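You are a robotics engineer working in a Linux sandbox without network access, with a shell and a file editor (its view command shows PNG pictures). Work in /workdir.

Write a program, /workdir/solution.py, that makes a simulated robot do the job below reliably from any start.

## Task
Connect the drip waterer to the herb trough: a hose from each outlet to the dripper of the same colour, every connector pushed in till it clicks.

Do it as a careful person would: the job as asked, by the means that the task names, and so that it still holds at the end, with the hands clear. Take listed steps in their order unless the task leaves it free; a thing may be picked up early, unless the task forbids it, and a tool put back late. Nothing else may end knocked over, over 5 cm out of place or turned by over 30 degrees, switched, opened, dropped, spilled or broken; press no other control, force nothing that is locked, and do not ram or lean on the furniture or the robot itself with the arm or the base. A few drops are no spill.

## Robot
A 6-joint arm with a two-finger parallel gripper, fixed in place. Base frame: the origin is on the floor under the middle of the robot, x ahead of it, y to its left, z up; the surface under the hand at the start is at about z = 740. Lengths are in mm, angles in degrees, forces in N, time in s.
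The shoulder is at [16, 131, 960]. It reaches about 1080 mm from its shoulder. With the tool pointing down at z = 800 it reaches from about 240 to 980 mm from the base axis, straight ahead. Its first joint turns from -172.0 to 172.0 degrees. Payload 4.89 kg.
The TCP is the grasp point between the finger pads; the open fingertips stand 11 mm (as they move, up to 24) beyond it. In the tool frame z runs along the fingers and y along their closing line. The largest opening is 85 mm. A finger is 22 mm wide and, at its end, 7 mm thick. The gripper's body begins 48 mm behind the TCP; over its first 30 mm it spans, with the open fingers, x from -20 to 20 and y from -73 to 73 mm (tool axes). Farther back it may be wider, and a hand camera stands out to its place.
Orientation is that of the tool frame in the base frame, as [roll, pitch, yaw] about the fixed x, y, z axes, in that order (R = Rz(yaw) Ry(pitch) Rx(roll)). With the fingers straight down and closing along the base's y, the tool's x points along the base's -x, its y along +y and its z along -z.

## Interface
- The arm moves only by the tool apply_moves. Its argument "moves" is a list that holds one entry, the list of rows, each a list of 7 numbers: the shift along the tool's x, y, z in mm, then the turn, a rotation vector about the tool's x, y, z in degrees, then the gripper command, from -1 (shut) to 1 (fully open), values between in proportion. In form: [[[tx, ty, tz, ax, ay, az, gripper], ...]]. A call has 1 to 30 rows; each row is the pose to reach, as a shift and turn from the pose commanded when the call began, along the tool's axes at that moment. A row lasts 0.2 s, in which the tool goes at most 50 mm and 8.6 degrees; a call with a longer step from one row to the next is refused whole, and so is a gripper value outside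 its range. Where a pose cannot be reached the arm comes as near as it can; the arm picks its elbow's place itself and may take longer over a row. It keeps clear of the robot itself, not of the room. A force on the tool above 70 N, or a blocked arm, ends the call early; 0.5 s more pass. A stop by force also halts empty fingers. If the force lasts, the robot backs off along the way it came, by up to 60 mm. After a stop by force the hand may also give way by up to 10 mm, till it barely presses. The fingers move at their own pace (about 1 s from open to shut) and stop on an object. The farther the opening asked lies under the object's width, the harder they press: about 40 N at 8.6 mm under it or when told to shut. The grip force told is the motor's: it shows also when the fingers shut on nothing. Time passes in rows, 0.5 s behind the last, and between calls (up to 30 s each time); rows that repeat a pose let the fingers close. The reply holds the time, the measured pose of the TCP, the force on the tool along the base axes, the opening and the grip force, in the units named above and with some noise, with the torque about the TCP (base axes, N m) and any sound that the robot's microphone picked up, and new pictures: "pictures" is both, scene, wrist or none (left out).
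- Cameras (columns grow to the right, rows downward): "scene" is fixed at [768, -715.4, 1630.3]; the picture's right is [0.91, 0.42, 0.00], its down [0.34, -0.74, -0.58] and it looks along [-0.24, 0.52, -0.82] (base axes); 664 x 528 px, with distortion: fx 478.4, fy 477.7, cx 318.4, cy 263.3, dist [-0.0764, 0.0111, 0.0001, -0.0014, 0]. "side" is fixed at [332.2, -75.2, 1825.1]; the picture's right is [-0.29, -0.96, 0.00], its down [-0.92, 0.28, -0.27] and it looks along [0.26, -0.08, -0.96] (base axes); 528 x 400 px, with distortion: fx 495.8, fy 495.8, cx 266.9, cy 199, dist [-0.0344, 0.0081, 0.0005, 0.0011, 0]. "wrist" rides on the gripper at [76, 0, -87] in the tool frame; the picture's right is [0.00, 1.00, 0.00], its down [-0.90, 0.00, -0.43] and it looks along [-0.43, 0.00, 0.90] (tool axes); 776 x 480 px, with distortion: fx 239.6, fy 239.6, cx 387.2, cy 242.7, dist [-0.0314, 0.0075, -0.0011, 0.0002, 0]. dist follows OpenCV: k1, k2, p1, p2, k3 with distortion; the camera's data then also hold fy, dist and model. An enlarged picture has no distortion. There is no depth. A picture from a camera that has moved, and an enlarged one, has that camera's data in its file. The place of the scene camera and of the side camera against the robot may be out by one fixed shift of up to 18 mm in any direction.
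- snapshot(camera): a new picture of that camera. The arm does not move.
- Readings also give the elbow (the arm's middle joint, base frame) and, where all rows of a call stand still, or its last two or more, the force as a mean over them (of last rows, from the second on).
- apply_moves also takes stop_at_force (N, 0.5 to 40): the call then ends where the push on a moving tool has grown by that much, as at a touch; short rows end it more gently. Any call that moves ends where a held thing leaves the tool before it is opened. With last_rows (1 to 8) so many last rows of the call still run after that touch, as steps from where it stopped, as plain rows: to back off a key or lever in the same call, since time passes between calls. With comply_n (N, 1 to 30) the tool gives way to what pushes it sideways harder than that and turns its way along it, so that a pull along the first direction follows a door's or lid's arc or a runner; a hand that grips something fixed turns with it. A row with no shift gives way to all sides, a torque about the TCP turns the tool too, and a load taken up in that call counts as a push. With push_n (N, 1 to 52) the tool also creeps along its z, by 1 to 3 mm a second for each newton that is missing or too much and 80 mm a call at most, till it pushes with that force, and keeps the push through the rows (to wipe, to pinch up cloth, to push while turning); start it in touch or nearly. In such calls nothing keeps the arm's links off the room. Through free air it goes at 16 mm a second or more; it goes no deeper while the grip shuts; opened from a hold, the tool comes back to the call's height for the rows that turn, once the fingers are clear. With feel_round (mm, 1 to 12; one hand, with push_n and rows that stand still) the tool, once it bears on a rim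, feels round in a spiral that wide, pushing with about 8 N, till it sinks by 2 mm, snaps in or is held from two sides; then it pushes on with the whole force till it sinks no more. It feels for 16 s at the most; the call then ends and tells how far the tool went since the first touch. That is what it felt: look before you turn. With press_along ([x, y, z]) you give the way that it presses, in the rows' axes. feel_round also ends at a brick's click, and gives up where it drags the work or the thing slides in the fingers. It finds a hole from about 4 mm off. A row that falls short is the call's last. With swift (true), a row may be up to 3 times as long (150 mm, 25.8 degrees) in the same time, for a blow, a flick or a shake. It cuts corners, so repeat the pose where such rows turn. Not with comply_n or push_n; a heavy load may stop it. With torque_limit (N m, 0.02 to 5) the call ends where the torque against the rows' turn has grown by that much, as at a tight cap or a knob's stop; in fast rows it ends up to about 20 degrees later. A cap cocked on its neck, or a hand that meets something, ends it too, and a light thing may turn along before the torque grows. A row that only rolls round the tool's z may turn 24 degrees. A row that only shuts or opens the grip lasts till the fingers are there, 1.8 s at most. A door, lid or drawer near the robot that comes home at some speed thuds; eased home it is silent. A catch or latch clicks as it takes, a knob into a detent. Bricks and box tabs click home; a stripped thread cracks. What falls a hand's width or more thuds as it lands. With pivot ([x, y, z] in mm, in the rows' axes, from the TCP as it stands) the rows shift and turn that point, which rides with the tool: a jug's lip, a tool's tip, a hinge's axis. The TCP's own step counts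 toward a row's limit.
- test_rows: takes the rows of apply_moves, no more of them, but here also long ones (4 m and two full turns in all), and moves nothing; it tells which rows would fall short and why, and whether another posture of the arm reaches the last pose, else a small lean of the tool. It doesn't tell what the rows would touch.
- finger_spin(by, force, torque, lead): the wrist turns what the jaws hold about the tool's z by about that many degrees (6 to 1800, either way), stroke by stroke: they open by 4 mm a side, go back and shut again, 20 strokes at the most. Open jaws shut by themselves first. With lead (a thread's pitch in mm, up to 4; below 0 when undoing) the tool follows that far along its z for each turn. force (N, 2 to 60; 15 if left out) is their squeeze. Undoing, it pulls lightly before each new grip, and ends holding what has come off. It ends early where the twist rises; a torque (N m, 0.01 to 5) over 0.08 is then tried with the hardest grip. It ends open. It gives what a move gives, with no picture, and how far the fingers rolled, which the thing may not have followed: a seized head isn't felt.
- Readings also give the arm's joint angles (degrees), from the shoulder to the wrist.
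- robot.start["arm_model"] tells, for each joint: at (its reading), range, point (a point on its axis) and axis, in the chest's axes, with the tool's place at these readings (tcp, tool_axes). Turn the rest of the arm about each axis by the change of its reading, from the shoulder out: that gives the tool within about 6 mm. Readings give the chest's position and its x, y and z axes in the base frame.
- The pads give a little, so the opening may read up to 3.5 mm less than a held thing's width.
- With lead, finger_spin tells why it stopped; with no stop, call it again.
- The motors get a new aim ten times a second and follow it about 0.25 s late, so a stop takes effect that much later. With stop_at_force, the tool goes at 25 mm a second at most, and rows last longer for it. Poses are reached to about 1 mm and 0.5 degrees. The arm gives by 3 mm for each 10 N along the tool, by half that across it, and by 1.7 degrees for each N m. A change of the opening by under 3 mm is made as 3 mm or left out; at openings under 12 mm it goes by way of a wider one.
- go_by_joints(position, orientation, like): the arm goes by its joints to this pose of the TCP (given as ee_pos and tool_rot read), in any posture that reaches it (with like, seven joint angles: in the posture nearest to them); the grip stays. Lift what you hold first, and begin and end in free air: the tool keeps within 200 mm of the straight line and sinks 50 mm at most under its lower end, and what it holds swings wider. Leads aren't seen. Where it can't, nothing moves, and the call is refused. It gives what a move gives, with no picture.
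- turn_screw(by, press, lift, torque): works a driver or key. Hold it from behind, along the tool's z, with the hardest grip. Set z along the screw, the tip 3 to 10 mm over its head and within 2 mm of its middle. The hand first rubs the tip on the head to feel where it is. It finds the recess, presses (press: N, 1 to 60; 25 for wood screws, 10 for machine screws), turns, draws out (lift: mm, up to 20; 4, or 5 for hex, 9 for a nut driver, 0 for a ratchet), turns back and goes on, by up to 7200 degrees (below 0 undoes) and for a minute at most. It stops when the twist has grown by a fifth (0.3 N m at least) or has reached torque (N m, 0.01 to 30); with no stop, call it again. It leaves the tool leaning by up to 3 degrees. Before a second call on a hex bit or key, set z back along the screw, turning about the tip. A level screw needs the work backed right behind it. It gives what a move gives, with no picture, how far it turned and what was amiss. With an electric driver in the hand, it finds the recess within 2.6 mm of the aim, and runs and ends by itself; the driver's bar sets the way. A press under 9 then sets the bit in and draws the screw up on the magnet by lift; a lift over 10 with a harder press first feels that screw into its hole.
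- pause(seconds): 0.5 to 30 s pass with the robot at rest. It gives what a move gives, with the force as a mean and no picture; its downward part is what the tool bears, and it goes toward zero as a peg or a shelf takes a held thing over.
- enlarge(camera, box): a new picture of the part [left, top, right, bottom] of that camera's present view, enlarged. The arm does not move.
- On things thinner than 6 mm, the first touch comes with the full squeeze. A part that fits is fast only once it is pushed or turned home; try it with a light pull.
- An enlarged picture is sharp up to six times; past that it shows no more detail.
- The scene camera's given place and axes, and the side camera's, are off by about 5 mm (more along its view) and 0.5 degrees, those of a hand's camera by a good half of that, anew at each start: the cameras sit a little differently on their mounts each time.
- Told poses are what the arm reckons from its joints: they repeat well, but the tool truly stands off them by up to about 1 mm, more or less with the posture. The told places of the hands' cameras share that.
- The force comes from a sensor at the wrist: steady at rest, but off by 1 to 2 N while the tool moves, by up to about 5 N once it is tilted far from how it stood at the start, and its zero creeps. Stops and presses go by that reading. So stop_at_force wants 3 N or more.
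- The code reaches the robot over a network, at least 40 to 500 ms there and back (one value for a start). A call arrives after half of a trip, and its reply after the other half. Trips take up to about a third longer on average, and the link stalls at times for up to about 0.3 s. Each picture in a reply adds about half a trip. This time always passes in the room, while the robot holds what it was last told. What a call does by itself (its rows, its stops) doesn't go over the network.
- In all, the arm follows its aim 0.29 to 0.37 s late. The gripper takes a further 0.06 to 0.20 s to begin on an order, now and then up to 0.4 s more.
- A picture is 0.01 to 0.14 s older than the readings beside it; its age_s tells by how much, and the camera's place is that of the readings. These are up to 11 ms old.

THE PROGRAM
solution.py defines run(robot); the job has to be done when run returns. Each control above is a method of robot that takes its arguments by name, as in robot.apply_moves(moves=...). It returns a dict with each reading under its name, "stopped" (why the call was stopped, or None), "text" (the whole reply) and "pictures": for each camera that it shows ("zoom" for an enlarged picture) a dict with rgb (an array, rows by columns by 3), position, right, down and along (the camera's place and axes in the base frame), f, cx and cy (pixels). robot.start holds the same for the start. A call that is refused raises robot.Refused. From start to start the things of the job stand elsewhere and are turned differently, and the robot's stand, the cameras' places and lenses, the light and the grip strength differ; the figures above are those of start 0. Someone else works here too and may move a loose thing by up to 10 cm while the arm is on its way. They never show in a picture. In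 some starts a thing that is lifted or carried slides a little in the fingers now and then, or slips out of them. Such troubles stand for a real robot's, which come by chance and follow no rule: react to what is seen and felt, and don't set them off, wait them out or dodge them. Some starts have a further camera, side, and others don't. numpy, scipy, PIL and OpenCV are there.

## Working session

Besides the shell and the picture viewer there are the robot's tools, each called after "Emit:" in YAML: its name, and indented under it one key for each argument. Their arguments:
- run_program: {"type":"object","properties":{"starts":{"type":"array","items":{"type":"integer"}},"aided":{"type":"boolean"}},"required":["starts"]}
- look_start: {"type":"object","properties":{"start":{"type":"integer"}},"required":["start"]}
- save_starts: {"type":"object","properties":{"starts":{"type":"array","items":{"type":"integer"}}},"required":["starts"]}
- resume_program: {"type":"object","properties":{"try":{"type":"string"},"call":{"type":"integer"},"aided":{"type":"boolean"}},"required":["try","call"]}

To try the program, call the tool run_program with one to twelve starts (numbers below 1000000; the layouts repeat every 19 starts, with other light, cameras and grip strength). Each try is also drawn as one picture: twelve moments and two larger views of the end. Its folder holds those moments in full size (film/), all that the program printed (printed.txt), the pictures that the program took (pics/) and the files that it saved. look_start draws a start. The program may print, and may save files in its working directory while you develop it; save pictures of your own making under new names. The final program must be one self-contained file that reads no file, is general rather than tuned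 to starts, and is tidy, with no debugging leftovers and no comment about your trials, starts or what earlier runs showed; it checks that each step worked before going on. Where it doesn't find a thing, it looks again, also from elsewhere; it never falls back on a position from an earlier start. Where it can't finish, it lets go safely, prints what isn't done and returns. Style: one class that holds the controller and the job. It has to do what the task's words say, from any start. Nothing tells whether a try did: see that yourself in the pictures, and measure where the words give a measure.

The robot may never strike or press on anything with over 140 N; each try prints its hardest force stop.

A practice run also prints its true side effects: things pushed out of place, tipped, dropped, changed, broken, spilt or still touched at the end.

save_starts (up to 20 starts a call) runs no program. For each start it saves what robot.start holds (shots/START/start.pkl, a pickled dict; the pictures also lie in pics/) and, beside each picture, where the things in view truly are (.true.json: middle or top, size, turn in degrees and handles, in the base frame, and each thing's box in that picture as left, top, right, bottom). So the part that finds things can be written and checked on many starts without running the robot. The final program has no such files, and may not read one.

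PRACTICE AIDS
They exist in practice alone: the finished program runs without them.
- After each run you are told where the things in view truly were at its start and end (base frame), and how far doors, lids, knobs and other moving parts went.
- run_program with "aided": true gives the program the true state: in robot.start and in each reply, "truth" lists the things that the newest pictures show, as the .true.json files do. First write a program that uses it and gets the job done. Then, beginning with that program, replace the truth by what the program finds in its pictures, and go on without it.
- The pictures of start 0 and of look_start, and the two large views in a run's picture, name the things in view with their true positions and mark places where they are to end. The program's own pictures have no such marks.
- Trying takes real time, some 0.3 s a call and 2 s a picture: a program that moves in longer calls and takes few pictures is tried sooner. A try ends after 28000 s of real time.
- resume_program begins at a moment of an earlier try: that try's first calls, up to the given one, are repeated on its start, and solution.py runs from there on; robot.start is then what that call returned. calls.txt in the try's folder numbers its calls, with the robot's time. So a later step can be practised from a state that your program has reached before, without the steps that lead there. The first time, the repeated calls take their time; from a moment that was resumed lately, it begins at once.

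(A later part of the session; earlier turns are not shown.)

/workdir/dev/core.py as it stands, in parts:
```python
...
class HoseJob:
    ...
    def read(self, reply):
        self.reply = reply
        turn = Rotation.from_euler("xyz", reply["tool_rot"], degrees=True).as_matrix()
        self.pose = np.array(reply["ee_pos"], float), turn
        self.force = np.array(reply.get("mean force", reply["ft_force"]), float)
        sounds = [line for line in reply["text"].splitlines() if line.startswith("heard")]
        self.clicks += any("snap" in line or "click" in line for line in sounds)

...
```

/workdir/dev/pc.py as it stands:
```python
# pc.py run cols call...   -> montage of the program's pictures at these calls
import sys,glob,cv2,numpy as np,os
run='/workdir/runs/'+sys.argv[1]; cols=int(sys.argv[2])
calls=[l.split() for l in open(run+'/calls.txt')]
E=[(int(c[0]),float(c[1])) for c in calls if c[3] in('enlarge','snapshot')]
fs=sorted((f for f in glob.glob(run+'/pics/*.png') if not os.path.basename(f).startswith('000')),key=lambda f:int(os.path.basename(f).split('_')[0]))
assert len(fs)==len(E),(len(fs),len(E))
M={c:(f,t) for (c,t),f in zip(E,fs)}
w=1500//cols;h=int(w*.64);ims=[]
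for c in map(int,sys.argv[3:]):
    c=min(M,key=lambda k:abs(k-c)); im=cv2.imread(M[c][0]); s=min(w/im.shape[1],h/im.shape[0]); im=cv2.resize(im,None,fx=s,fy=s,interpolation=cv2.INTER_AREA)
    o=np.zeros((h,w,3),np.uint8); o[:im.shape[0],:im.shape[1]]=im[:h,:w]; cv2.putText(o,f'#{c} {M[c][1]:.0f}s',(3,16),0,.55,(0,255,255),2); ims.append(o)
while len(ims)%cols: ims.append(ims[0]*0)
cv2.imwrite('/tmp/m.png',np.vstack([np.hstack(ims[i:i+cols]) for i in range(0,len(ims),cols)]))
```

Emit:
resume_program:
  try: "020_start117"
  call: 411

```text
start 117: the program ran to its end; ended at 1989 s after 490 calls; force stops 0; side effects: none; picture: runs/023_start117/film.png
truly, at the start (base frame, mm): drip hose middle [800.0, -109.0, 754.0]; hose connector middle [727.0, -14.0, 757.0], turned -133.0 degrees; hose connector middle [700.0, -43.0, 757.0], turned -133.0 degrees; drip hose middle [745.0, -167.0, 754.0]; hose connector middle [673.0, -72.0, 757.0], turned -133.0 degrees; hose connector middle [645.0, -101.0, 757.0], turned -133.0 degrees; drip hose middle [690.0, -226.0, 754.0]; hose connector middle [618.0, -130.0, 757.0], turned -133.0 degrees; hose connector middle [590.0, -159.0, 757.0], turned -133.0 degrees; drip hose middle [372.0, -564.0, 754.0]; hose connector middle [299.0, -469.0, 757.0], turned -133.0 degrees; hose connector middle [272.0, -498.0, 757.0], turned -133.0 degrees; drip hose middle [310.0, -630.0, 754.0]; hose connector middle [238.0, -535.0, 757.0], turned -133.0 degrees; hose connector middle [210.0, -564.0, 757.0], turned -133.0 degrees; drip waterer middle [472.0, -329.0, 792.0], turned -133.0 degrees
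truly, at the end (base frame, mm): drip hose middle [588.0, -331.0, 956.0]; hose connector middle [637.0, -388.0, 847.0], turned -168.0 degrees; hose connector middle [527.0, -272.0, 845.0], turned -135.0 degrees; drip hose middle [745.0, -167.0, 754.0]; hose connector middle [673.0, -72.0, 757.0], turned -133.0 degrees; hose connector middle [645.0, -101.0, 757.0], turned -133.0 degrees; drip hose middle [476.0, -416.0, 925.0]; hose connector middle [541.0, -490.0, 847.0], turned 163.0 degrees; hose connector middle [499.0, -301.0, 845.0], turned -176.0 degrees; drip hose middle [509.0, -396.0, 950.0]; hose connector middle [417.0, -387.0, 845.0], turned -148.0 degrees; hose connector middle [589.0, -439.0, 847.0], turned 20.0 degrees; drip hose middle [487.0, -444.0, 948.0]; hose connector middle [493.0, -541.0, 847.0], turned -136.0 degrees; hose connector middle [444.0, -359.0, 845.0], turned -150.0 degrees
Purple hose: a loose end had to be laid in a better place; looking again.
Purple hose: a loose end had to be laid in a better place; looking again.
```

Emit:
resume_program:
  try: "020_start111"
  call: 620

```text
start 111: the program ran to its end; ended at 1766 s after 415 calls; force stops 0; side effects: none; picture: runs/024_start111/film.png
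truly, at the start (base frame, mm): drip hose middle [821.0, -119.0, 754.0]; hose connector middle [746.0, -25.0, 757.0], turned -131.0 degrees; hose connector middle [720.0, -55.0, 757.0], turned -132.0 degrees; drip hose middle [768.0, -178.0, 754.0]; hose connector middle [693.0, -85.0, 757.0], turned -131.0 degrees; hose connector middle [667.0, -115.0, 757.0], turned -132.0 degrees; drip hose middle [715.0, -238.0, 754.0]; hose connector middle [640.0, -145.0, 757.0], turned -131.0 degrees; hose connector middle [614.0, -175.0, 757.0], turned -132.0 degrees; drip hose middle [407.0, -587.0, 754.0]; hose connector middle [332.0, -493.0, 757.0], turned -131.0 degrees; hose connector middle [305.0, -523.0, 757.0], turned -132.0 degrees; drip hose middle [348.0, -654.0, 754.0]; hose connector middle [272.0, -561.0, 757.0], turned -131.0 degrees; hose connector middle [246.0, -591.0, 757.0], turned -132.0 degrees
truly, at the end (base frame, mm): drip hose middle [821.0, -118.0, 754.0]; hose connector middle [746.0, -25.0, 757.0], turned -131.0 degrees; hose connector middle [720.0, -55.0, 757.0], turned -131.0 degrees; drip hose middle [768.0, -178.0, 754.0]; hose connector middle [693.0, -85.0, 757.0], turned -131.0 degrees; hose connector middle [667.0, -115.0, 757.0], turned -132.0 degrees; drip hose middle [544.0, -432.0, 900.0]; hose connector middle [474.0, -379.0, 845.0], turned 24.0 degrees; hose connector middle [528.0, -559.0, 847.0], turned 45.0 degrees; drip hose middle [605.0, -396.0, 882.0]; hose connector middle [574.0, -506.0, 847.0], turned 164.0 degrees; hose connector middle [526.0, -318.0, 845.0], turned -176.0 degrees; drip hose middle [585.0, -428.0, 888.0]; hose connector middle [448.0, -409.0, 845.0], turned -112.0 degrees; hose connector middle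 [620.0, -455.0, 847.0], turned -149.0 degrees
```

```bash
cd /workdir; for r in runs/023_* runs/024_*; do grep -v '^ ' $r/log.txt | grep 'PLAN\|TROUBLE\|LAY\|STOP\| B \|END\|CLICK' | cut -c1-130; echo; done
```

```text
#50 t968 LAY [  29 -238  759] -> [ -25 -165  758] at 30 [ 210 -326  780] g -17
#68 t1055 TROUBLE a loose end had to be laid in a better place
#145 t1184 LAY [   1 -122  758] -> [ -25 -165  758] at 30 [ 175 -241  775] g 118
#161 t1265 TROUBLE a loose end had to be laid in a better place
#164 t1270 STOP in go<let_go<recover [ 182 -304 1032] [ 0.6 -0.7 -0.5] ow 6 (row 6: joint 3 at its end (1 is at the shoul
#244 t1414 PLAN1 purple O from [ -25 -171  759] lean 35 g 155 h -17 land [  13 -150] detour 0 cost 48
#276 t1499 CLICK after 11 calls
#306 t1551 B [   2 -157  774] tilt 18 dir 115  402 [[5, -162, 793], [22, -198, 886], [42, -213, 979], [19, -128, 940]]
#306 t1551 PLAN2 purple D from [   2 -157  774] lean 35 g 148 h -47 cost 44
#340 t1649 CLICK after 11 calls
#371 t1706 PLAN1 red O from [-28 365 758] lean 35 g 180 h -2 land [ 34 143] detour 0 cost 36
#401 t1800 CLICK after 10 calls
#431 t1854 B [ 29 147 773] tilt 21 dir -147  402 [[35, 150, 792], [68, 172, 888], [101, 186, 974], [45, 114, 940]]
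#431 t1854 PLAN2 red D from [ 29 147 773] lean 35 g -45 h -32 cost 11
#457 t1928 CLICK after 11 calls
#461 t1944 STOP in go<let_go<plug [ 118   97 1037] [ 0.5 -0.3 -1.6] stopped in row 30: the force on the tool changed b
#489 t1988 END 8 4

#101 t1188 PLAN1 blue D from [  31 -171  759] lean 55 g 171 h -4 land [ 189 -206] detour 0 cost 52
#187 t1330 CLICK after 64 calls
#218 t1378 B [ 172 -201  771] tilt 38 dir 145  402 [[182, -208, 786], [209, -239, 878], [239, -261, 966], [190, -180, 944]]
#218 t1378 PLAN2 blue O from [ 172 -201  771] lean 45 g 70 h -19 cost 27
#245 t1442 CLICK after 10 calls
#275 t1489 PLAN1 purple O from [ -43 -361  758] lean 35 g -161 h 11 land [  44 -137] detour 0 cost 57
#284 t1522 STOP in go<pinch<take [ -24 -344  778] [-4.9  2.7  0.5] stopped in row 15: the force on the tool changed b
#307 t1569 CLICK after 10 calls
#337 t1617 B [  60 -138  773] tilt 22 dir -164  408 [[67, -136, 792], [112, -131, 882], [152, -112, 965], [68, -87, 935], [0, -80,
#337 t1617 PLAN2 purple D from [  60 -138  773] lean 35 g 77 h -19 cost 46
#383 t1714 CLICK after 26 calls
#414 t1765 END 6 3
```

```bash
cd /workdir; awk 'length>120{print FILENAME": "FNR": "length}' dev/core.py; python3 -m pyflakes dev/core.py 2>&1 | head; python3 - <<'EOF'
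import re,ast
s=open('/workdir/dev/core.py').read()
t=ast.parse(s)
names=set()
for n in ast.walk(t):
    if isinstance(n,ast.FunctionDef): names.add(n.name)
for n in t.body:
    if isinstance(n,ast.Assign):
        for x in ast.walk(n.targets[0]):
            if isinstance(x,ast.Name): names.add(x.id)
print('unused:',[n for n in names if len(re.findall(r'\b'+n+r'\b',s))<2])
EOF
grep -n 'open(\|truth\|pickle\|debug\|TODO' dev/core.py; cp dev/core.py solution.py; cp dev/core.py dev/core_v10.py
```

```text
python3.13: No module named pyflakes
unused: []
```

Emit:
run_program:
  starts: [118,119,120,121,122,123,124,125,126,127]
  aided: false

```text
start 118: the program ran to its end; ended at 1390 s after 679 calls; force stops 0; side effects: none; picture: runs/025_start118/film.png
truly, at the start (base frame, mm): drip hose middle [496.0, 540.0, 754.0]; hose connector middle [395.0, 475.0, 757.0], turned -48.0 degrees; hose connector middle [421.0, 446.0, 757.0], turned -48.0 degrees; drip hose middle [549.0, 480.0, 754.0]; hose connector middle [448.0, 416.0, 757.0], turned -48.0 degrees; hose connector middle [475.0, 386.0, 757.0], turned -48.0 degrees; drip hose middle [603.0, 421.0, 754.0]; hose connector middle [502.0, 357.0, 757.0], turned -48.0 degrees; hose connector middle [529.0, 327.0, 757.0], turned -48.0 degrees; drip hose middle [914.0, 76.0, 754.0]; hose connector middle [813.0, 11.0, 757.0], turned -48.0 degrees; hose connector middle [840.0, -18.0, 757.0], turned -48.0 degrees; drip hose middle [975.0, 9.0, 754.0]; hose connector middle [874.0, -55.0, 757.0], turned -48.0 degrees; hose connector middle [900.0, -85.0, 757.0], turned -48.0 degrees
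truly, at the end (base frame, mm): drip hose middle [706.0, 300.0, 956.0]; hose connector middle [760.0, 354.0, 847.0], turned -108.0 degrees; hose connector middle [635.0, 254.0, 845.0], turned -63.0 degrees; drip hose middle [702.0, 300.0, 947.0]; hose connector middle [688.0, 195.0, 845.0], turned 1.0 degrees; hose connector middle [714.0, 406.0, 847.0], turned -61.0 degrees; drip hose middle [766.0, 226.0, 951.0]; hose connector middle [854.0, 251.0, 847.0], turned -109.0 degrees; hose connector middle [662.0, 225.0, 845.0], turned -106.0 degrees; drip hose middle [812.0, 178.0, 949.0]; hose connector middle [901.0, 198.0, 847.0], turned -47.0 degrees; hose connector middle [716.0, 165.0, 845.0], turned -43.0 degrees; drip hose middle [727.0, 253.0, 914.0]; hose connector middle [742.0, 136.0, 845.0], turned -43.0 degrees; hose connector middle [808.0, 302.0, 847.0], turned -50.0 degrees; drip waterer middle [689.0, 195.0, 792.0], turned -48.0 degrees
The purple hose has clicked in at both ends.
The blue hose has clicked in at both ends.
The green hose has clicked in at both ends.
The yellow hose has clicked in at both ends.
The red hose has clicked in at both ends.

start 119: the program ran to its end; ended at 1867 s after 899 calls; force stops 0; side effects: none; picture: runs/025_start119/film.png
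truly, at the start (base frame, mm): drip hose middle [668.0, -405.0, 754.0]; hose connector middle [602.0, -305.0, 757.0], turned -137.0 degrees; hose connector middle [573.0, -332.0, 757.0], turned -137.0 degrees; drip hose middle [609.0, -460.0, 754.0]; hose connector middle [543.0, -359.0, 757.0], turned -137.0 degrees; hose connector middle [514.0, -386.0, 757.0], turned -137.0 degrees; drip hose middle [550.0, -514.0, 754.0]; hose connector middle [485.0, -414.0, 757.0], turned -137.0 degrees; hose connector middle [455.0, -441.0, 757.0], turned -137.0 degrees; drip hose middle [209.0, -829.0, 754.0]; hose connector middle [143.0, -729.0, 757.0], turned -137.0 degrees; hose connector middle [114.0, -756.0, 757.0], turned -137.0 degrees; drip hose middle [143.0, -891.0, 754.0]; hose connector middle [77.0, -790.0, 757.0], turned -137.0 degrees; hose connector middle [48.0, -817.0, 757.0], turned -137.0 degrees; drip waterer middle [325.0, -601.0, 792.0], turned -137.0 degrees
truly, at the end (base frame, mm): drip hose middle [432.0, -613.0, 957.0]; hose connector middle [485.0, -672.0, 847.0], turned 154.0 degrees; hose connector middle [384.0, -548.0, 845.0], turned -137.0 degrees; drip hose middle [430.0, -624.0, 947.0]; hose connector middle [325.0, -602.0, 844.0], turned -86.0 degrees; hose connector middle [536.0, -625.0, 847.0], turned -148.0 degrees; drip hose middle [373.0, -673.0, 944.0]; hose connector middle [383.0, -767.0, 847.0], turned 161.0 degrees; hose connector middle [355.0, -575.0, 845.0], turned 135.0 degrees; drip hose middle [312.0, -726.0, 951.0]; hose connector middle [331.0, -814.0, 847.0], turned -152.0 degrees; hose connector middle [296.0, -630.0, 845.0], turned -156.0 degrees; drip hose middle [382.0, -643.0, 918.0]; hose connector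 middle [267.0, -656.0, 845.0], turned -147.0 degrees; hose connector middle [434.0, -720.0, 847.0], turned -156.0 degrees; drip waterer middle [325.0, -602.0, 792.0], turned -137.0 degrees
Blue hose: a connector has turned too far in the fingers; looking again.
Purple hose: a connector has turned too far in the fingers; looking again.
The purple hose has clicked in at both ends.
The blue hose has clicked in at both ends.
The green hose has clicked in at both ends.
The yellow hose has clicked in at both ends.
The red hose has clicked in at both ends.

start 120: the program ran to its end; ended at 1421 s after 675 calls; force stops 0; side effects: none; picture: runs/025_start120/film.png
truly, at the start (base frame, mm): drip hose middle [611.0, 348.0, 754.0]; hose connector middle [492.0, 362.0, 757.0], turned -87.0 degrees; hose connector middle [494.0, 322.0, 757.0], turned -88.0 degrees; drip hose middle [614.0, 268.0, 754.0]; hose connector middle [495.0, 282.0, 757.0], turned -87.0 degrees; hose connector middle [497.0, 242.0, 757.0], turned -88.0 degrees; drip hose middle [618.0, 188.0, 754.0]; hose connector middle [499.0, 203.0, 757.0], turned -87.0 degrees; hose connector middle [501.0, 163.0, 757.0], turned -88.0 degrees; drip hose middle [638.0, -277.0, 754.0]; hose connector middle [519.0, -262.0, 757.0], turned -87.0 degrees; hose connector middle [521.0, -302.0, 757.0], turned -88.0 degrees; drip hose middle [642.0, -367.0, 754.0]; hose connector middle [523.0, -352.0, 757.0], turned -87.0 degrees; hose connector middle [525.0, -392.0, 757.0], turned -88.0 degrees; drip waterer middle [539.0, -41.0, 792.0], turned -88.0 degrees
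truly, at the end (base frame, mm): drip hose middle [620.0, 36.0, 956.0]; hose connector middle [697.0, 36.0, 847.0], turned -145.0 degrees; hose connector middle [537.0, 38.0, 845.0], turned -90.0 degrees; drip hose middle [630.0, 15.0, 944.0]; hose connector middle [539.0, -41.0, 845.0], turned -79.0 degrees; hose connector middle [694.0, 105.0, 847.0], turned -88.0 degrees; drip hose middle [620.0, -66.0, 950.0]; hose connector middle [703.0, -103.0, 847.0], turned -152.0 degrees; hose connector middle [538.0, -2.0, 845.0], turned -124.0 degrees; drip hose middle [625.0, -133.0, 949.0]; hose connector middle [706.0, -173.0, 847.0], turned -93.0 degrees; hose connector middle [542.0, -82.0, 845.0], turned -91.0 degrees; drip hose middle [600.0, -39.0, 923.0]; hose connector middle [543.0, -121.0, 845.0], turned -103.0 degrees; hose connector middle [700.0, -34.0, 846.0], turned 46.0 degrees; herb trough middle [724.0, -33.0, 822.0], turned -88.0 degrees
The purple hose has clicked in at both ends.
The blue hose has clicked in at both ends.
The green hose has clicked in at both ends.
The yellow hose has clicked in at both ends.
The red hose has clicked in at both ends.

start 121: the program ran to its end; ended at 4313 s after 2071 calls; force stops 0; side effects: none; picture: runs/025_start121/film.png
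truly, at the start (base frame, mm): drip hose middle [483.0, 441.0, 754.0]; hose connector middle [365.0, 460.0, 757.0], turned -90.0 degrees; hose connector middle [365.0, 420.0, 757.0], turned -90.0 degrees; drip hose middle [483.0, 361.0, 754.0]; hose connector middle [365.0, 380.0, 757.0], turned -90.0 degrees; hose connector middle [365.0, 340.0, 757.0], turned -90.0 degrees; drip hose middle [484.0, 281.0, 754.0]; hose connector middle [365.0, 300.0, 757.0], turned -90.0 degrees; hose connector middle [366.0, 260.0, 757.0], turned -90.0 degrees; drip hose middle [486.0, -184.0, 754.0]; hose connector middle [367.0, -165.0, 757.0], turned -90.0 degrees; hose connector middle [367.0, -205.0, 757.0], turned -90.0 degrees; drip hose middle [486.0, -274.0, 754.0]; hose connector middle [368.0, -255.0, 757.0], turned -90.0 degrees; hose connector middle [368.0, -295.0, 757.0], turned -90.0 degrees
truly, at the end (base frame, mm): drip hose middle [472.0, -17.0, 924.0]; hose connector middle [399.0, -26.0, 846.0], turned -119.0 degrees; hose connector middle [557.0, 56.0, 848.0], turned -154.0 degrees; drip hose middle [481.0, 131.0, 957.0]; hose connector middle [556.0, 126.0, 847.0], turned -116.0 degrees; hose connector middle [397.0, 135.0, 845.0], turned -136.0 degrees; drip hose middle [476.0, 37.0, 953.0]; hose connector middle [556.0, -13.0, 847.0], turned -160.0 degrees; hose connector middle [398.0, 95.0, 845.0], turned 158.0 degrees; drip hose middle [493.0, -13.0, 933.0]; hose connector middle [557.0, -83.0, 847.0], turned -90.0 degrees; hose connector middle [398.0, 14.0, 846.0], turned -62.0 degrees; drip hose middle [491.0, 110.0, 943.0]; hose connector middle [397.0, 55.0, 845.0], turned -46.0 degrees; hose connector middle [556.0, 196.0, 847.0], turned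 -134.0 degrees; herb trough middle [581.0, 56.0, 822.0], turned -90.0 degrees
Purple hose: a loose end had to be laid in a better place; looking again.
Purple hose: a loose end had to be laid in a better place; looking again.
Purple hose: a loose end had to be laid in a better place; looking again.
Purple hose: a loose end had to be laid in a better place; looking again.
Green hose: a loose end had to be laid in a better place; looking again.
Green hose: the fingers missed a connector; looking again.
Green hose: a loose end had to be laid in a better place; looking again.
Green hose: a loose end had to be laid in a better place; looking again.
Green hose: a loose end had to be laid in a better place; looking again.
Green hose: a loose end had to be laid in a better place; looking again.
Green hose: a loose end had to be laid in a better place; looking again.
The purple hose has clicked in at both ends.
The blue hose has clicked in at both ends.
The green hose has clicked in at both ends.
The yellow hose has clicked in at both ends.
The red hose has clicked in at both ends.

start 122: the program ran to its end; ended at 1401 s after 681 calls; force stops 0; side effects: none; picture: runs/025_start122/film.png
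truly, at the start (base frame, mm): drip hose middle [326.0, 668.0, 754.0]; hose connector middle [232.0, 594.0, 757.0], turned -42.0 degrees; hose connector middle [262.0, 567.0, 757.0], turned -42.0 degrees; drip hose middle [386.0, 615.0, 754.0]; hose connector middle [291.0, 540.0, 757.0], turned -42.0 degrees; hose connector middle [321.0, 514.0, 757.0], turned -42.0 degrees; drip hose middle [445.0, 561.0, 754.0]; hose connector middle [351.0, 487.0, 757.0], turned -42.0 degrees; hose connector middle [380.0, 460.0, 757.0], turned -42.0 degrees; drip hose middle [789.0, 248.0, 754.0]; hose connector middle [695.0, 174.0, 757.0], turned -42.0 degrees; hose connector middle [724.0, 147.0, 757.0], turned -42.0 degrees; drip hose middle [856.0, 188.0, 754.0]; hose connector middle [761.0, 114.0, 757.0], turned -42.0 degrees; hose connector middle [791.0, 87.0, 757.0], turned -42.0 degrees; drip waterer middle [552.0, 344.0, 792.0], turned -42.0 degrees
truly, at the end (base frame, mm): drip hose middle [553.0, 455.0, 957.0]; hose connector middle [608.0, 510.0, 847.0], turned -108.0 degrees; hose connector middle [494.0, 398.0, 845.0], turned -47.0 degrees; drip hose middle [566.0, 452.0, 946.0]; hose connector middle [553.0, 344.0, 844.0], turned -7.0 degrees; hose connector middle [557.0, 557.0, 847.0], turned -45.0 degrees; drip hose middle [634.0, 367.0, 943.0]; hose connector middle [712.0, 416.0, 847.0], turned -107.0 degrees; hose connector middle [524.0, 371.0, 845.0], turned -84.0 degrees; drip hose middle [677.0, 341.0, 951.0]; hose connector middle [763.0, 369.0, 847.0], turned -47.0 degrees; hose connector middle [583.0, 318.0, 845.0], turned -62.0 degrees; drip hose middle [585.0, 404.0, 915.0]; hose connector middle [611.0, 291.0, 845.0], turned -44.0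 degrees; hose connector middle [661.0, 463.0, 847.0], turned -35.0 degrees; herb trough middle [677.0, 481.0, 822.0], turned -42.0 degrees
The purple hose has clicked in at both ends.
The blue hose has clicked in at both ends.
The green hose has clicked in at both ends.
The yellow hose has clicked in at both ends.
The red hose has clicked in at both ends.

start 123: the program ran to its end; ended at 3530 s after 1744 calls; force stops 0; side effects: none; picture: runs/025_start123/film.png
truly, at the start (base frame, mm): drip hose middle [642.0, -373.0, 754.0]; hose connector middle [581.0, -270.0, 757.0], turned -140.0 degrees; hose connector middle [551.0, -295.0, 757.0], turned -140.0 degrees; drip hose middle [581.0, -424.0, 754.0]; hose connector middle [520.0, -321.0, 757.0], turned -140.0 degrees; hose connector middle [490.0, -347.0, 757.0], turned -140.0 degrees; drip hose middle [520.0, -476.0, 754.0]; hose connector middle [459.0, -373.0, 757.0], turned -140.0 degrees; hose connector middle [429.0, -399.0, 757.0], turned -140.0 degrees; drip hose middle [165.0, -776.0, 754.0]; hose connector middle [104.0, -673.0, 757.0], turned -140.0 degrees; hose connector middle [74.0, -699.0, 757.0], turned -140.0 degrees; drip hose middle [96.0, -834.0, 754.0]; hose connector middle [35.0, -731.0, 757.0], turned -140.0 degrees; hose connector middle [5.0, -757.0, 757.0], turned -140.0 degrees
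truly, at the end (base frame, mm): drip hose middle [402.0, -568.0, 956.0]; hose connector middle [448.0, -631.0, 847.0], turned 174.0 degrees; hose connector middle [352.0, -503.0, 845.0], turned -153.0 degrees; drip hose middle [396.0, -584.0, 944.0]; hose connector middle [291.0, -554.0, 846.0], turned -80.0 degrees; hose connector middle [501.0, -586.0, 847.0], turned -147.0 degrees; drip hose middle [291.0, -639.0, 940.0]; hose connector middle [341.0, -721.0, 847.0], turned 155.0 degrees; hose connector middle [321.0, -529.0, 845.0], turned 124.0 degrees; drip hose middle [266.0, -677.0, 946.0]; hose connector middle [288.0, -766.0, 847.0], turned -153.0 degrees; hose connector middle [260.0, -581.0, 845.0], turned -161.0 degrees; drip hose middle [274.0, -622.0, 935.0]; hose connector middle [236.0, -589.0, 845.0], turned -37.0 degrees; hose connector middle [229.0, -606.0, 845.0], turned -46.0 degrees; drip waterer middle [291.0, -554.0, 792.0], turned -140.0 degrees
Purple hose: a loose end had to be laid in a better place; looking again.
Purple hose: a loose end had to be laid in a better place; looking again.
Purple hose: a connector is no longer where it was seen; looking again.
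Purple hose: a loose end had to be laid in a better place; looking again.
Purple hose: the fingers missed a hose; looking again.
Purple hose: a loose end had to be laid in a better place; looking again.
Purple hose: a loose end had to be laid in a better place; looking again.
Purple hose: a loose end had to be laid in a better place; looking again.
Purple hose: a loose end had to be laid in a better place; looking again.
Purple hose: the fingers missed a hose; looking again.
Purple hose: the fingers met something beside a hose; looking again.
Purple hose: a loose end had to be laid in a better place; looking again.
Purple hose: the fingers met something beside a hose; looking again.
Purple hose: a loose end had to be laid in a better place; looking again.
Not done: the purple dripper has no hose.
The blue hose has clicked in at both ends.
The green hose has clicked in at both ends.
The yellow hose has clicked in at both ends.
The red hose has clicked in at both ends.

start 124: the program ran to its end; ended at 1905 s after 936 calls; force stops 0; side effects: none; picture: runs/025_start124/film.png
truly, at the start (base frame, mm): drip hose middle [608.0, 222.0, 754.0]; hose connector middle [490.0, 239.0, 757.0], turned -89.0 degrees; hose connector middle [491.0, 199.0, 757.0], turned -89.0 degrees; drip hose middle [610.0, 142.0, 754.0]; hose connector middle [492.0, 159.0, 757.0], turned -89.0 degrees; hose connector middle [492.0, 119.0, 757.0], turned -89.0 degrees; drip hose middle [612.0, 62.0, 754.0]; hose connector middle [493.0, 79.0, 757.0], turned -89.0 degrees; hose connector middle [494.0, 39.0, 757.0], turned -89.0 degrees; drip hose middle [622.0, -403.0, 754.0]; hose connector middle [504.0, -386.0, 757.0], turned -89.0 degrees; hose connector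 middle [505.0, -426.0, 757.0], turned -89.0 degrees; drip hose middle [624.0, -493.0, 754.0]; hose connector middle [506.0, -476.0, 757.0], turned -89.0 degrees; hose connector middle [507.0, -516.0, 757.0], turned -89.0 degrees; drip waterer middle [528.0, -165.0, 792.0], turned -89.0 degrees
truly, at the end (base frame, mm): drip hose middle [610.0, -92.0, 957.0]; hose connector middle [688.0, -92.0, 847.0], turned -155.0 degrees; hose connector middle [528.0, -86.0, 845.0], turned -92.0 degrees; drip hose middle [629.0, -128.0, 931.0]; hose connector middle [529.0, -166.0, 845.0], turned -146.0 degrees; hose connector middle [686.0, -22.0, 847.0], turned -88.0 degrees; drip hose middle [603.0, -211.0, 942.0]; hose connector middle [691.0, -231.0, 847.0], turned -153.0 degrees; hose connector middle [530.0, -127.0, 845.0], turned -146.0 degrees; drip hose middle [613.0, -259.0, 950.0]; hose connector middle [692.0, -301.0, 847.0], turned -95.0 degrees; hose connector middle [531.0, -207.0, 845.0], turned -106.0 degrees; drip hose middle [600.0, -145.0, 907.0]; hose connector middle [531.0, -245.0, 845.0], turned -83.0 degrees; hose connector middle [690.0, -162.0, 847.0], turned -92.0 degrees
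Green hose: a connector did not click in; looking again.
Green hose: a loose end had to be laid in a better place; looking again.
Green hose: a loose end had to be laid in a better place; looking again.
The red hose has clicked in at both ends.
The yellow hose has clicked in at both ends.
The green hose has clicked in at both ends.
The blue hose has clicked in at both ends.
The purple hose has clicked in at both ends.

start 125: the program ran to its end; ended at 1692 s after 774 calls; force stops 0; side effects: none; picture: runs/025_start125/film.png
truly, at the start (base frame, mm): drip hose middle [806.0, 242.0, 754.0]; hose connector middle [688.0, 266.0, 757.0], turned -92.0 degrees; hose connector middle [687.0, 226.0, 757.0], turned -92.0 degrees; drip hose middle [803.0, 162.0, 754.0]; hose connector middle [685.0, 186.0, 757.0], turned -92.0 degrees; hose connector middle [684.0, 146.0, 757.0], turned -92.0 degrees; drip hose middle [800.0, 82.0, 754.0]; hose connector middle [683.0, 106.0, 757.0], turned -92.0 degrees; hose connector middle [681.0, 66.0, 757.0], turned -92.0 degrees; drip hose middle [783.0, -383.0, 754.0]; hose connector middle [666.0, -358.0, 757.0], turned -92.0 degrees; hose connector middle [664.0, -398.0, 757.0], turned -92.0 degrees; drip hose middle [780.0, -472.0, 754.0]; hose connector middle [663.0, -448.0, 757.0], turned -92.0 degrees; hose connector middle [661.0, -488.0, 757.0], turned -92.0 degrees
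truly, at the end (base frame, mm): drip hose middle [791.0, -70.0, 957.0]; hose connector middle [866.0, -75.0, 847.0], turned -161.0 degrees; hose connector middle [707.0, -60.0, 845.0], turned -92.0 degrees; drip hose middle [805.0, -97.0, 939.0]; hose connector middle [703.0, -140.0, 845.0], turned -58.0 degrees; hose connector middle [869.0, -6.0, 847.0], turned -105.0 degrees; drip hose middle [780.0, -180.0, 947.0]; hose connector middle [861.0, -215.0, 847.0], turned -152.0 degrees; hose connector middle [706.0, -101.0, 845.0], turned -143.0 degrees; drip hose middle [780.0, -242.0, 950.0]; hose connector middle [858.0, -285.0, 847.0], turned -108.0 degrees; hose connector middle [703.0, -180.0, 845.0], turned -106.0 degrees; drip hose middle [774.0, -126.0, 911.0]; hose connector middle [700.0, -219.0, 845.0], turned -100.0 degrees; hose connector middle [864.0, -146.0, 847.0], turned -97.0 degrees; drip waterer middle [704.0, -140.0, 792.0], turned -92.0 degrees
Purple hose: a connector is no longer where it was seen; looking again.
The purple hose has clicked in at both ends.
The blue hose has clicked in at both ends.
The green hose has clicked in at both ends.
The yellow hose has clicked in at both ends.
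The red hose has clicked in at both ends.

start 126: the program ran to its end; ended at 3163 s after 1354 calls; force stops 0; side effects: none; picture: runs/025_start126/film.png
truly, at the start (base frame, mm): drip hose middle [645.0, 482.0, 754.0]; hose connector middle [527.0, 500.0, 757.0], turned -89.0 degrees; hose connector middle [527.0, 460.0, 757.0], turned -89.0 degrees; drip hose middle [647.0, 402.0, 754.0]; hose connector middle [528.0, 420.0, 757.0], turned -89.0 degrees; hose connector middle [529.0, 380.0, 757.0], turned -89.0 degrees; drip hose middle [648.0, 322.0, 754.0]; hose connector middle [530.0, 340.0, 757.0], turned -89.0 degrees; hose connector middle [531.0, 300.0, 757.0], turned -89.0 degrees; drip hose middle [658.0, -142.0, 754.0]; hose connector middle [539.0, -125.0, 757.0], turned -89.0 degrees; hose connector middle [540.0, -165.0, 757.0], turned -89.0 degrees; drip hose middle [659.0, -232.0, 754.0]; hose connector middle [541.0, -215.0, 757.0], turned -89.0 degrees; hose connector middle [542.0, -255.0, 757.0], turned -89.0 degrees; drip waterer middle [564.0, 96.0, 792.0], turned -89.0 degrees
truly, at the end (base frame, mm): drip hose middle [607.0, 139.0, 916.0]; hose connector middle [724.0, 168.0, 847.0], turned -133.0 degrees; hose connector middle [563.0, 175.0, 846.0], turned -115.0 degrees; drip hose middle [645.0, 170.0, 947.0]; hose connector middle [565.0, 96.0, 845.0], turned -49.0 degrees; hose connector middle [723.0, 238.0, 847.0], turned -89.0 degrees; drip hose middle [622.0, 31.0, 864.0]; hose connector middle [727.0, 29.0, 847.0], turned -158.0 degrees; hose connector middle [565.0, 135.0, 845.0], turned -129.0 degrees; drip hose middle [655.0, 11.0, 949.0]; hose connector middle [728.0, -40.0, 847.0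], turned -97.0 degrees; hose connector middle [567.0, 55.0, 845.0], turned -110.0 degrees; drip hose middle [658.0, 75.0, 943.0]; hose connector middle [568.0, 16.0, 845.0], turned -98.0 degrees; hose connector middle [726.0, 98.0, 847.0], turned -87.0 degrees; herb trough middle [750.0, 99.0, 822.0], turned -89.0 degrees
Purple hose: a connector was lost or stopped on its way; looking again.
Purple hose: a connector slipped while it was pushed; looking again.
Purple hose: a connector was lost or stopped on its way; looking again.
Purple hose: a connector was lost or stopped on its way; looking again.
Purple hose: the fingers missed a connector; looking again.
Purple hose: a loose end had to be laid in a better place; looking again.
Purple hose: the fingers missed a connector; looking again.
Purple hose: the fingers missed a connector; looking again.
The red hose has clicked in at both ends.
The yellow hose has clicked in at both ends.
The green hose has clicked in at both ends.
The blue hose has clicked in at both ends.
The purple hose has clicked in at both ends.

start 127: the program ran to its end; ended at 1367 s after 679 calls; force stops 0; side effects: none; picture: runs/025_start127/film.png
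truly, at the start (base frame, mm): drip hose middle [745.0, 153.0, 754.0]; hose connector middle [626.0, 164.0, 757.0], turned -86.0 degrees; hose connector middle [629.0, 124.0, 757.0], turned -86.0 degrees; drip hose middle [751.0, 74.0, 754.0]; hose connector middle [632.0, 84.0, 757.0], turned -86.0 degrees; hose connector middle [635.0, 44.0, 757.0], turned -86.0 degrees; drip hose middle [757.0, -6.0, 754.0]; hose connector middle [638.0, 5.0, 757.0], turned -86.0 degrees; hose connector middle [641.0, -35.0, 757.0], turned -86.0 degrees; drip hose middle [794.0, -470.0, 754.0]; hose connector middle [674.0, -459.0, 757.0], turned -86.0 degrees; hose connector middle [677.0, -499.0, 757.0], turned -86.0 degrees; drip hose middle [801.0, -560.0, 754.0]; hose connector middle [681.0, -549.0, 757.0], turned -86.0 degrees; hose connector middle [684.0, -589.0, 757.0], turned -86.0 degrees; drip waterer middle [687.0, -237.0, 792.0], turned -86.0 degrees
truly, at the end (base frame, mm): drip hose middle [765.0, -159.0, 957.0]; hose connector middle [842.0, -155.0, 847.0], turned -164.0 degrees; hose connector middle [681.0, -158.0, 845.0], turned -92.0 degrees; drip hose middle [775.0, -176.0, 945.0]; hose connector middle [687.0, -238.0, 844.0], turned -35.0 degrees; hose connector middle [836.0, -86.0, 847.0], turned -89.0 degrees; drip hose middle [777.0, -235.0, 947.0]; hose connector middle [852.0, -294.0, 847.0], turned -150.0 degrees; hose connector middle [685.0, -198.0, 845.0], turned 178.0 degrees; drip hose middle [776.0, -326.0, 949.0]; hose connector middle [858.0, -364.0, 847.0], turned -92.0 degrees; hose connector middle [691.0, -278.0, 845.0], turned -92.0 degrees; drip hose middle [757.0, -220.0, 916.0]; hose connector middle [693.0, -317.0, 845.0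], turned -86.0 degrees; hose connector middle [847.0, -225.0, 847.0], turned -98.0 degrees; drip waterer middle [687.0, -238.0, 792.0], turned -86.0 degrees
The purple hose has clicked in at both ends.
The blue hose has clicked in at both ends.
The green hose has clicked in at both ends.
The yellow hose has clicked in at both ends.
The red hose has clicked in at both ends.
```

```bash
cd /workdir; ls runs/025_start123 | head; cat dev/ev.py | head -30; sed -n '40,60p' dev/off.py | cut -c1-260
```

```text
calls.txt
film
film.png
pics
printed.txt
solution.py
# ev.py run : lone enlarge calls (approach / held / socket looks)
import sys
c=[l.split() for l in open('/workdir/runs/'+sys.argv[1]+'/calls.txt')]
k=[x[3]=='enlarge' for x in c]+[False]
out=[];prev=None
for i,x in enumerate(c):
    if k[i] and not k[i-1]:
        kind='pair' if k[i+1] else 'one'
        gap=i-last if prev else 0
        if kind=='one' or gap>7 or prev=='one': out.append(f"{x[0]}{'' if kind=='one' else 'p'}:{float(x[1]):.0f}")
        prev=kind;last=i
print(' '.join(out))
    return im
def jb(j):
    W,A=j.row_frame(0); A=A.copy(); A[:,1]=np.cross(Z,A[:,0]); u,v=A[:,0],A[:,1]
    return W,u,v,(lambda P:np.stack([(P-W)@u,(P-W)@v,P[...,2]],-1).round().astype(int)),(lambda a:np.round(np.degrees(np.arctan2(a@v,a@u))).astype(int))
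import json,os
def plain(run,j):
    """call -> loader of the view, for runs without hooks"""
    calls=[l.split() for l in open(run+'/calls.txt')]; E=[int(c[0]) for c in calls if c[3] in('enlarge','snapshot')]
    fs=sorted((f for f in glob.glob(run+'/pics/*.png') if '/000_' not in f),key=lambda f:int(os.path.basename(f).split('_')[0]))
    def get(c):
        f=fs[E.index(c)]; d=json.load(open(f[:-3]+'json')); d['rgb']=cv2.imread(f)[...,::-1].copy(); return j.prepare(j.view_of(d,j.mount))
    return E,get
```

View /workdir/runs/025_start123/film.png

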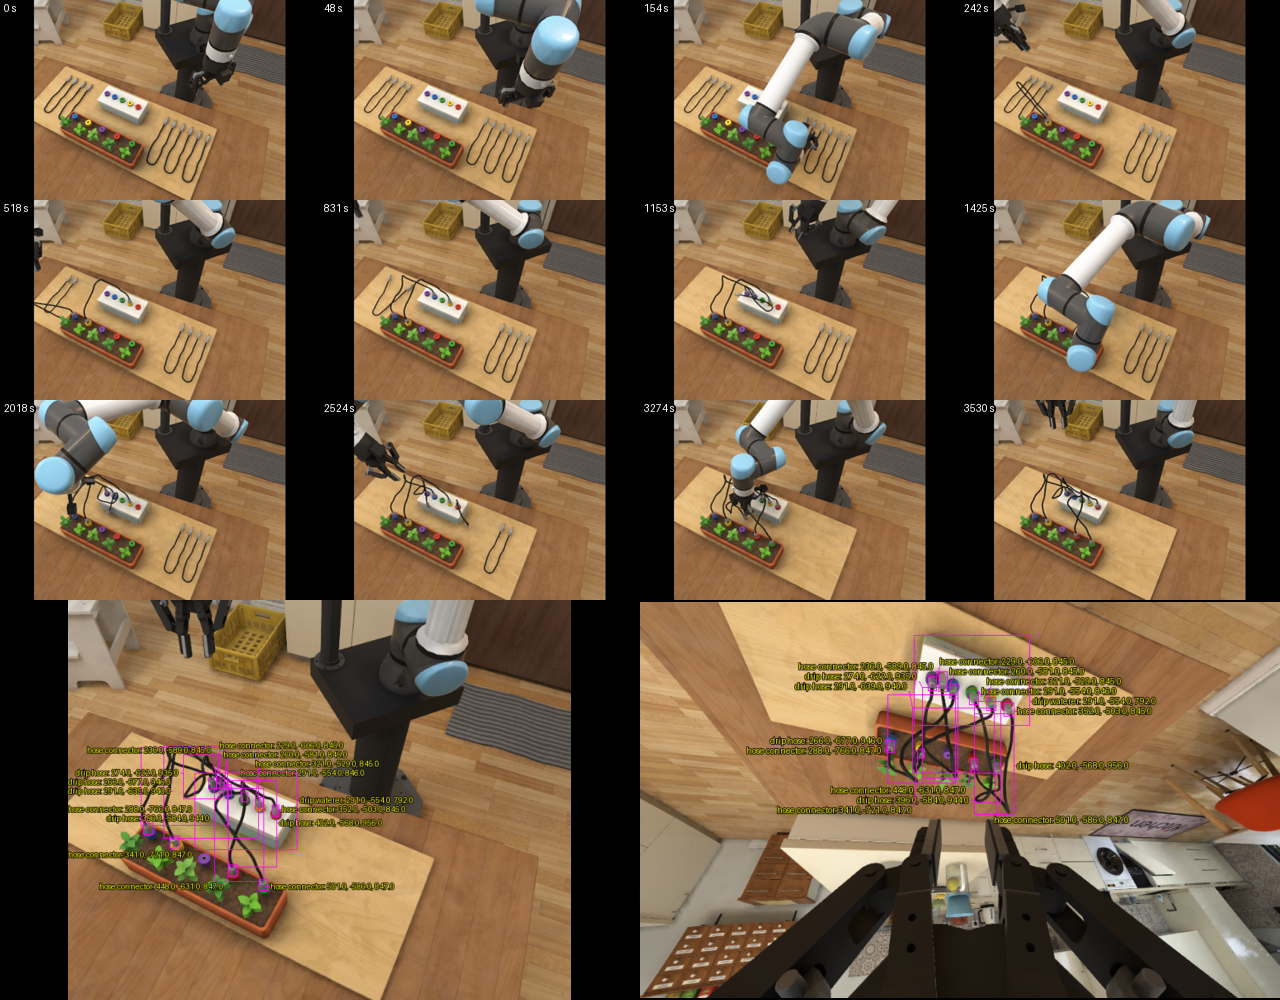

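```bash
cd /workdir; for s in 118 121 123 124 126; do echo $s; python3 dev/ev.py 025_start$s | cut -c1-1300; done
```

```text
118
4:8 8:13 12:18 16:25 20:32 24:38 28:42 32p:52 85:153 88:159 96p:180 117p:219 146:274 149:280 154p:298 174p:334 204:395 207:401 218p:430 238p:469 267:522 270:528 274p:546 294p:584 322:639 325:645 336p:675 355p:714 384:764 387:770 393p:799 413p:837 443:906 446:913 457p:945 476p:981 505:1033 508:1040 513p:1056 533p:1094 562:1158 565:1164 576p:1196 597p:1236 625:1285 628:1292 637p:1322 657p:1360
121
4:7 8:12 12:20 16:27 20:33 24:38 28p:46 81:152 84:158 92p:182 112p:224 141:274 144:280 152p:303 171p:341 199:392 202:399 213p:429 233p:470 261:521 264:528 269p:548 287p:579 316:652 319:659 334p:696 344:709 390p:784 538p:1117 566:1186 569:1193 582p:1242 601p:1280 644p:1394 740p:1625 865p:1899 920:1996 923:2003 930p:2023 948p:2061 976:2124 979:2130 992p:2163 1010p:2196 1039:2256 1042:2263 1048p:2280 1070p:2330 1216p:2615 1395:2917 1406p:2950 1585:3238 1588:3245 1600p:3291 1620p:3332 1664p:3450 1757p:3637 1825p:3788 1893p:3939 1961p:4092 2016:4201 2019:4208 2032p:4249 2050p:4286
123
4:6 8:10 12:16 16:24 20:30 24:36 28:41 32p:49 85:157 88:163 96p:185 116p:224 145:280 148:286 155p:306 175p:344 202:398 205:404 216p:434 237p:475 266:528 269:534 274p:554 294p:593 336p:705 429p:886 507:1036 510:1043 522p:1076 541p:1114 570:1161 578p:1177 642p:1311 705p:1436 771p:1577 862p:1744 979p:1963 1070p:2132 1185p:2345 1213:2402 1216:2408 1227p:2441 1247p:2480 1275:2537 1278:2544 1283p:2561 1306p:2610 1334:2672 1337:2678 1348p:2711 1368p:2751 1397:2802 1400:2808 1408p:2843 1428p:2883 1481:2987 1491p:3016 1555p:3143 1634:3277 1655p:3340 1723p:3502
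124
4:8 8:12 12:17 16:24 20:31 24:36 28:41 32p:49 85:156 88:163 96p:183 116p:220 145:274 148:280 153p:297 172p:333 200:385 203:390 214p:419 234p:456 263:503 266:509 271p:528 290p:564 318:616 321:623 332p:652 351p:688 380:739 383:745 389p:774 409p:811 438:873 441:879 452p:911 470p:944 499:998 502:1004 510p:1026 530p:1063 558:1125 561:1131 572p:1164 592p:1201 620:1252 623:1258 631p:1292 658:1329 696p:1427 763p:1562 830p:1707 883:1804 886:1810 896p:1845 915p:1881
126
4:7 8:13 12:19 16:28 20:36 24:44 28:50 32p:59 86:186 89:194 97p:218 117p:263 145:319 148:327 152p:345 171p:389 199:453 202:460 213p:493 233p:538 262:597 265:605 271p:636 290p:680 318:748 321:755 333p:791 352p:834 381:900 384:907 396p:966 451:1083 454:1091 467p:1131 477:1147 493p:1186 572:1346 575:1353 586p:1400 640:1512 643:1520 655p:1568 710:1685 721p:1720 788p:1885 869:2048 880p:2081 933:2197 944p:2230 997:2332 1000:2339 1007p:2357 1016:2371 1060:2445 1087p:2505 1114:2569 1117:2576 1128p:2612 1147p:2656 1176:2720 1179:2727 1185p:2747 1205p:2793 1234:2880 1237:2887 1248p:2924 1268p:2969 1296:3024 1299:3031 1306p:3061 1332p:3126
```

```bash
cd /workdir; python3 dev/pc.py 025_start123 4 294 304 314 336 346 366 429 439 459 507 522 541 546 551 570 578; cp /tmp/m.png /tmp/m1.png; python3 dev/pc.py 025_start121 4 287 297 316 319 334 344 354 390 400 538 566 582 601 611 644 654
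```

```text
(no output)
```

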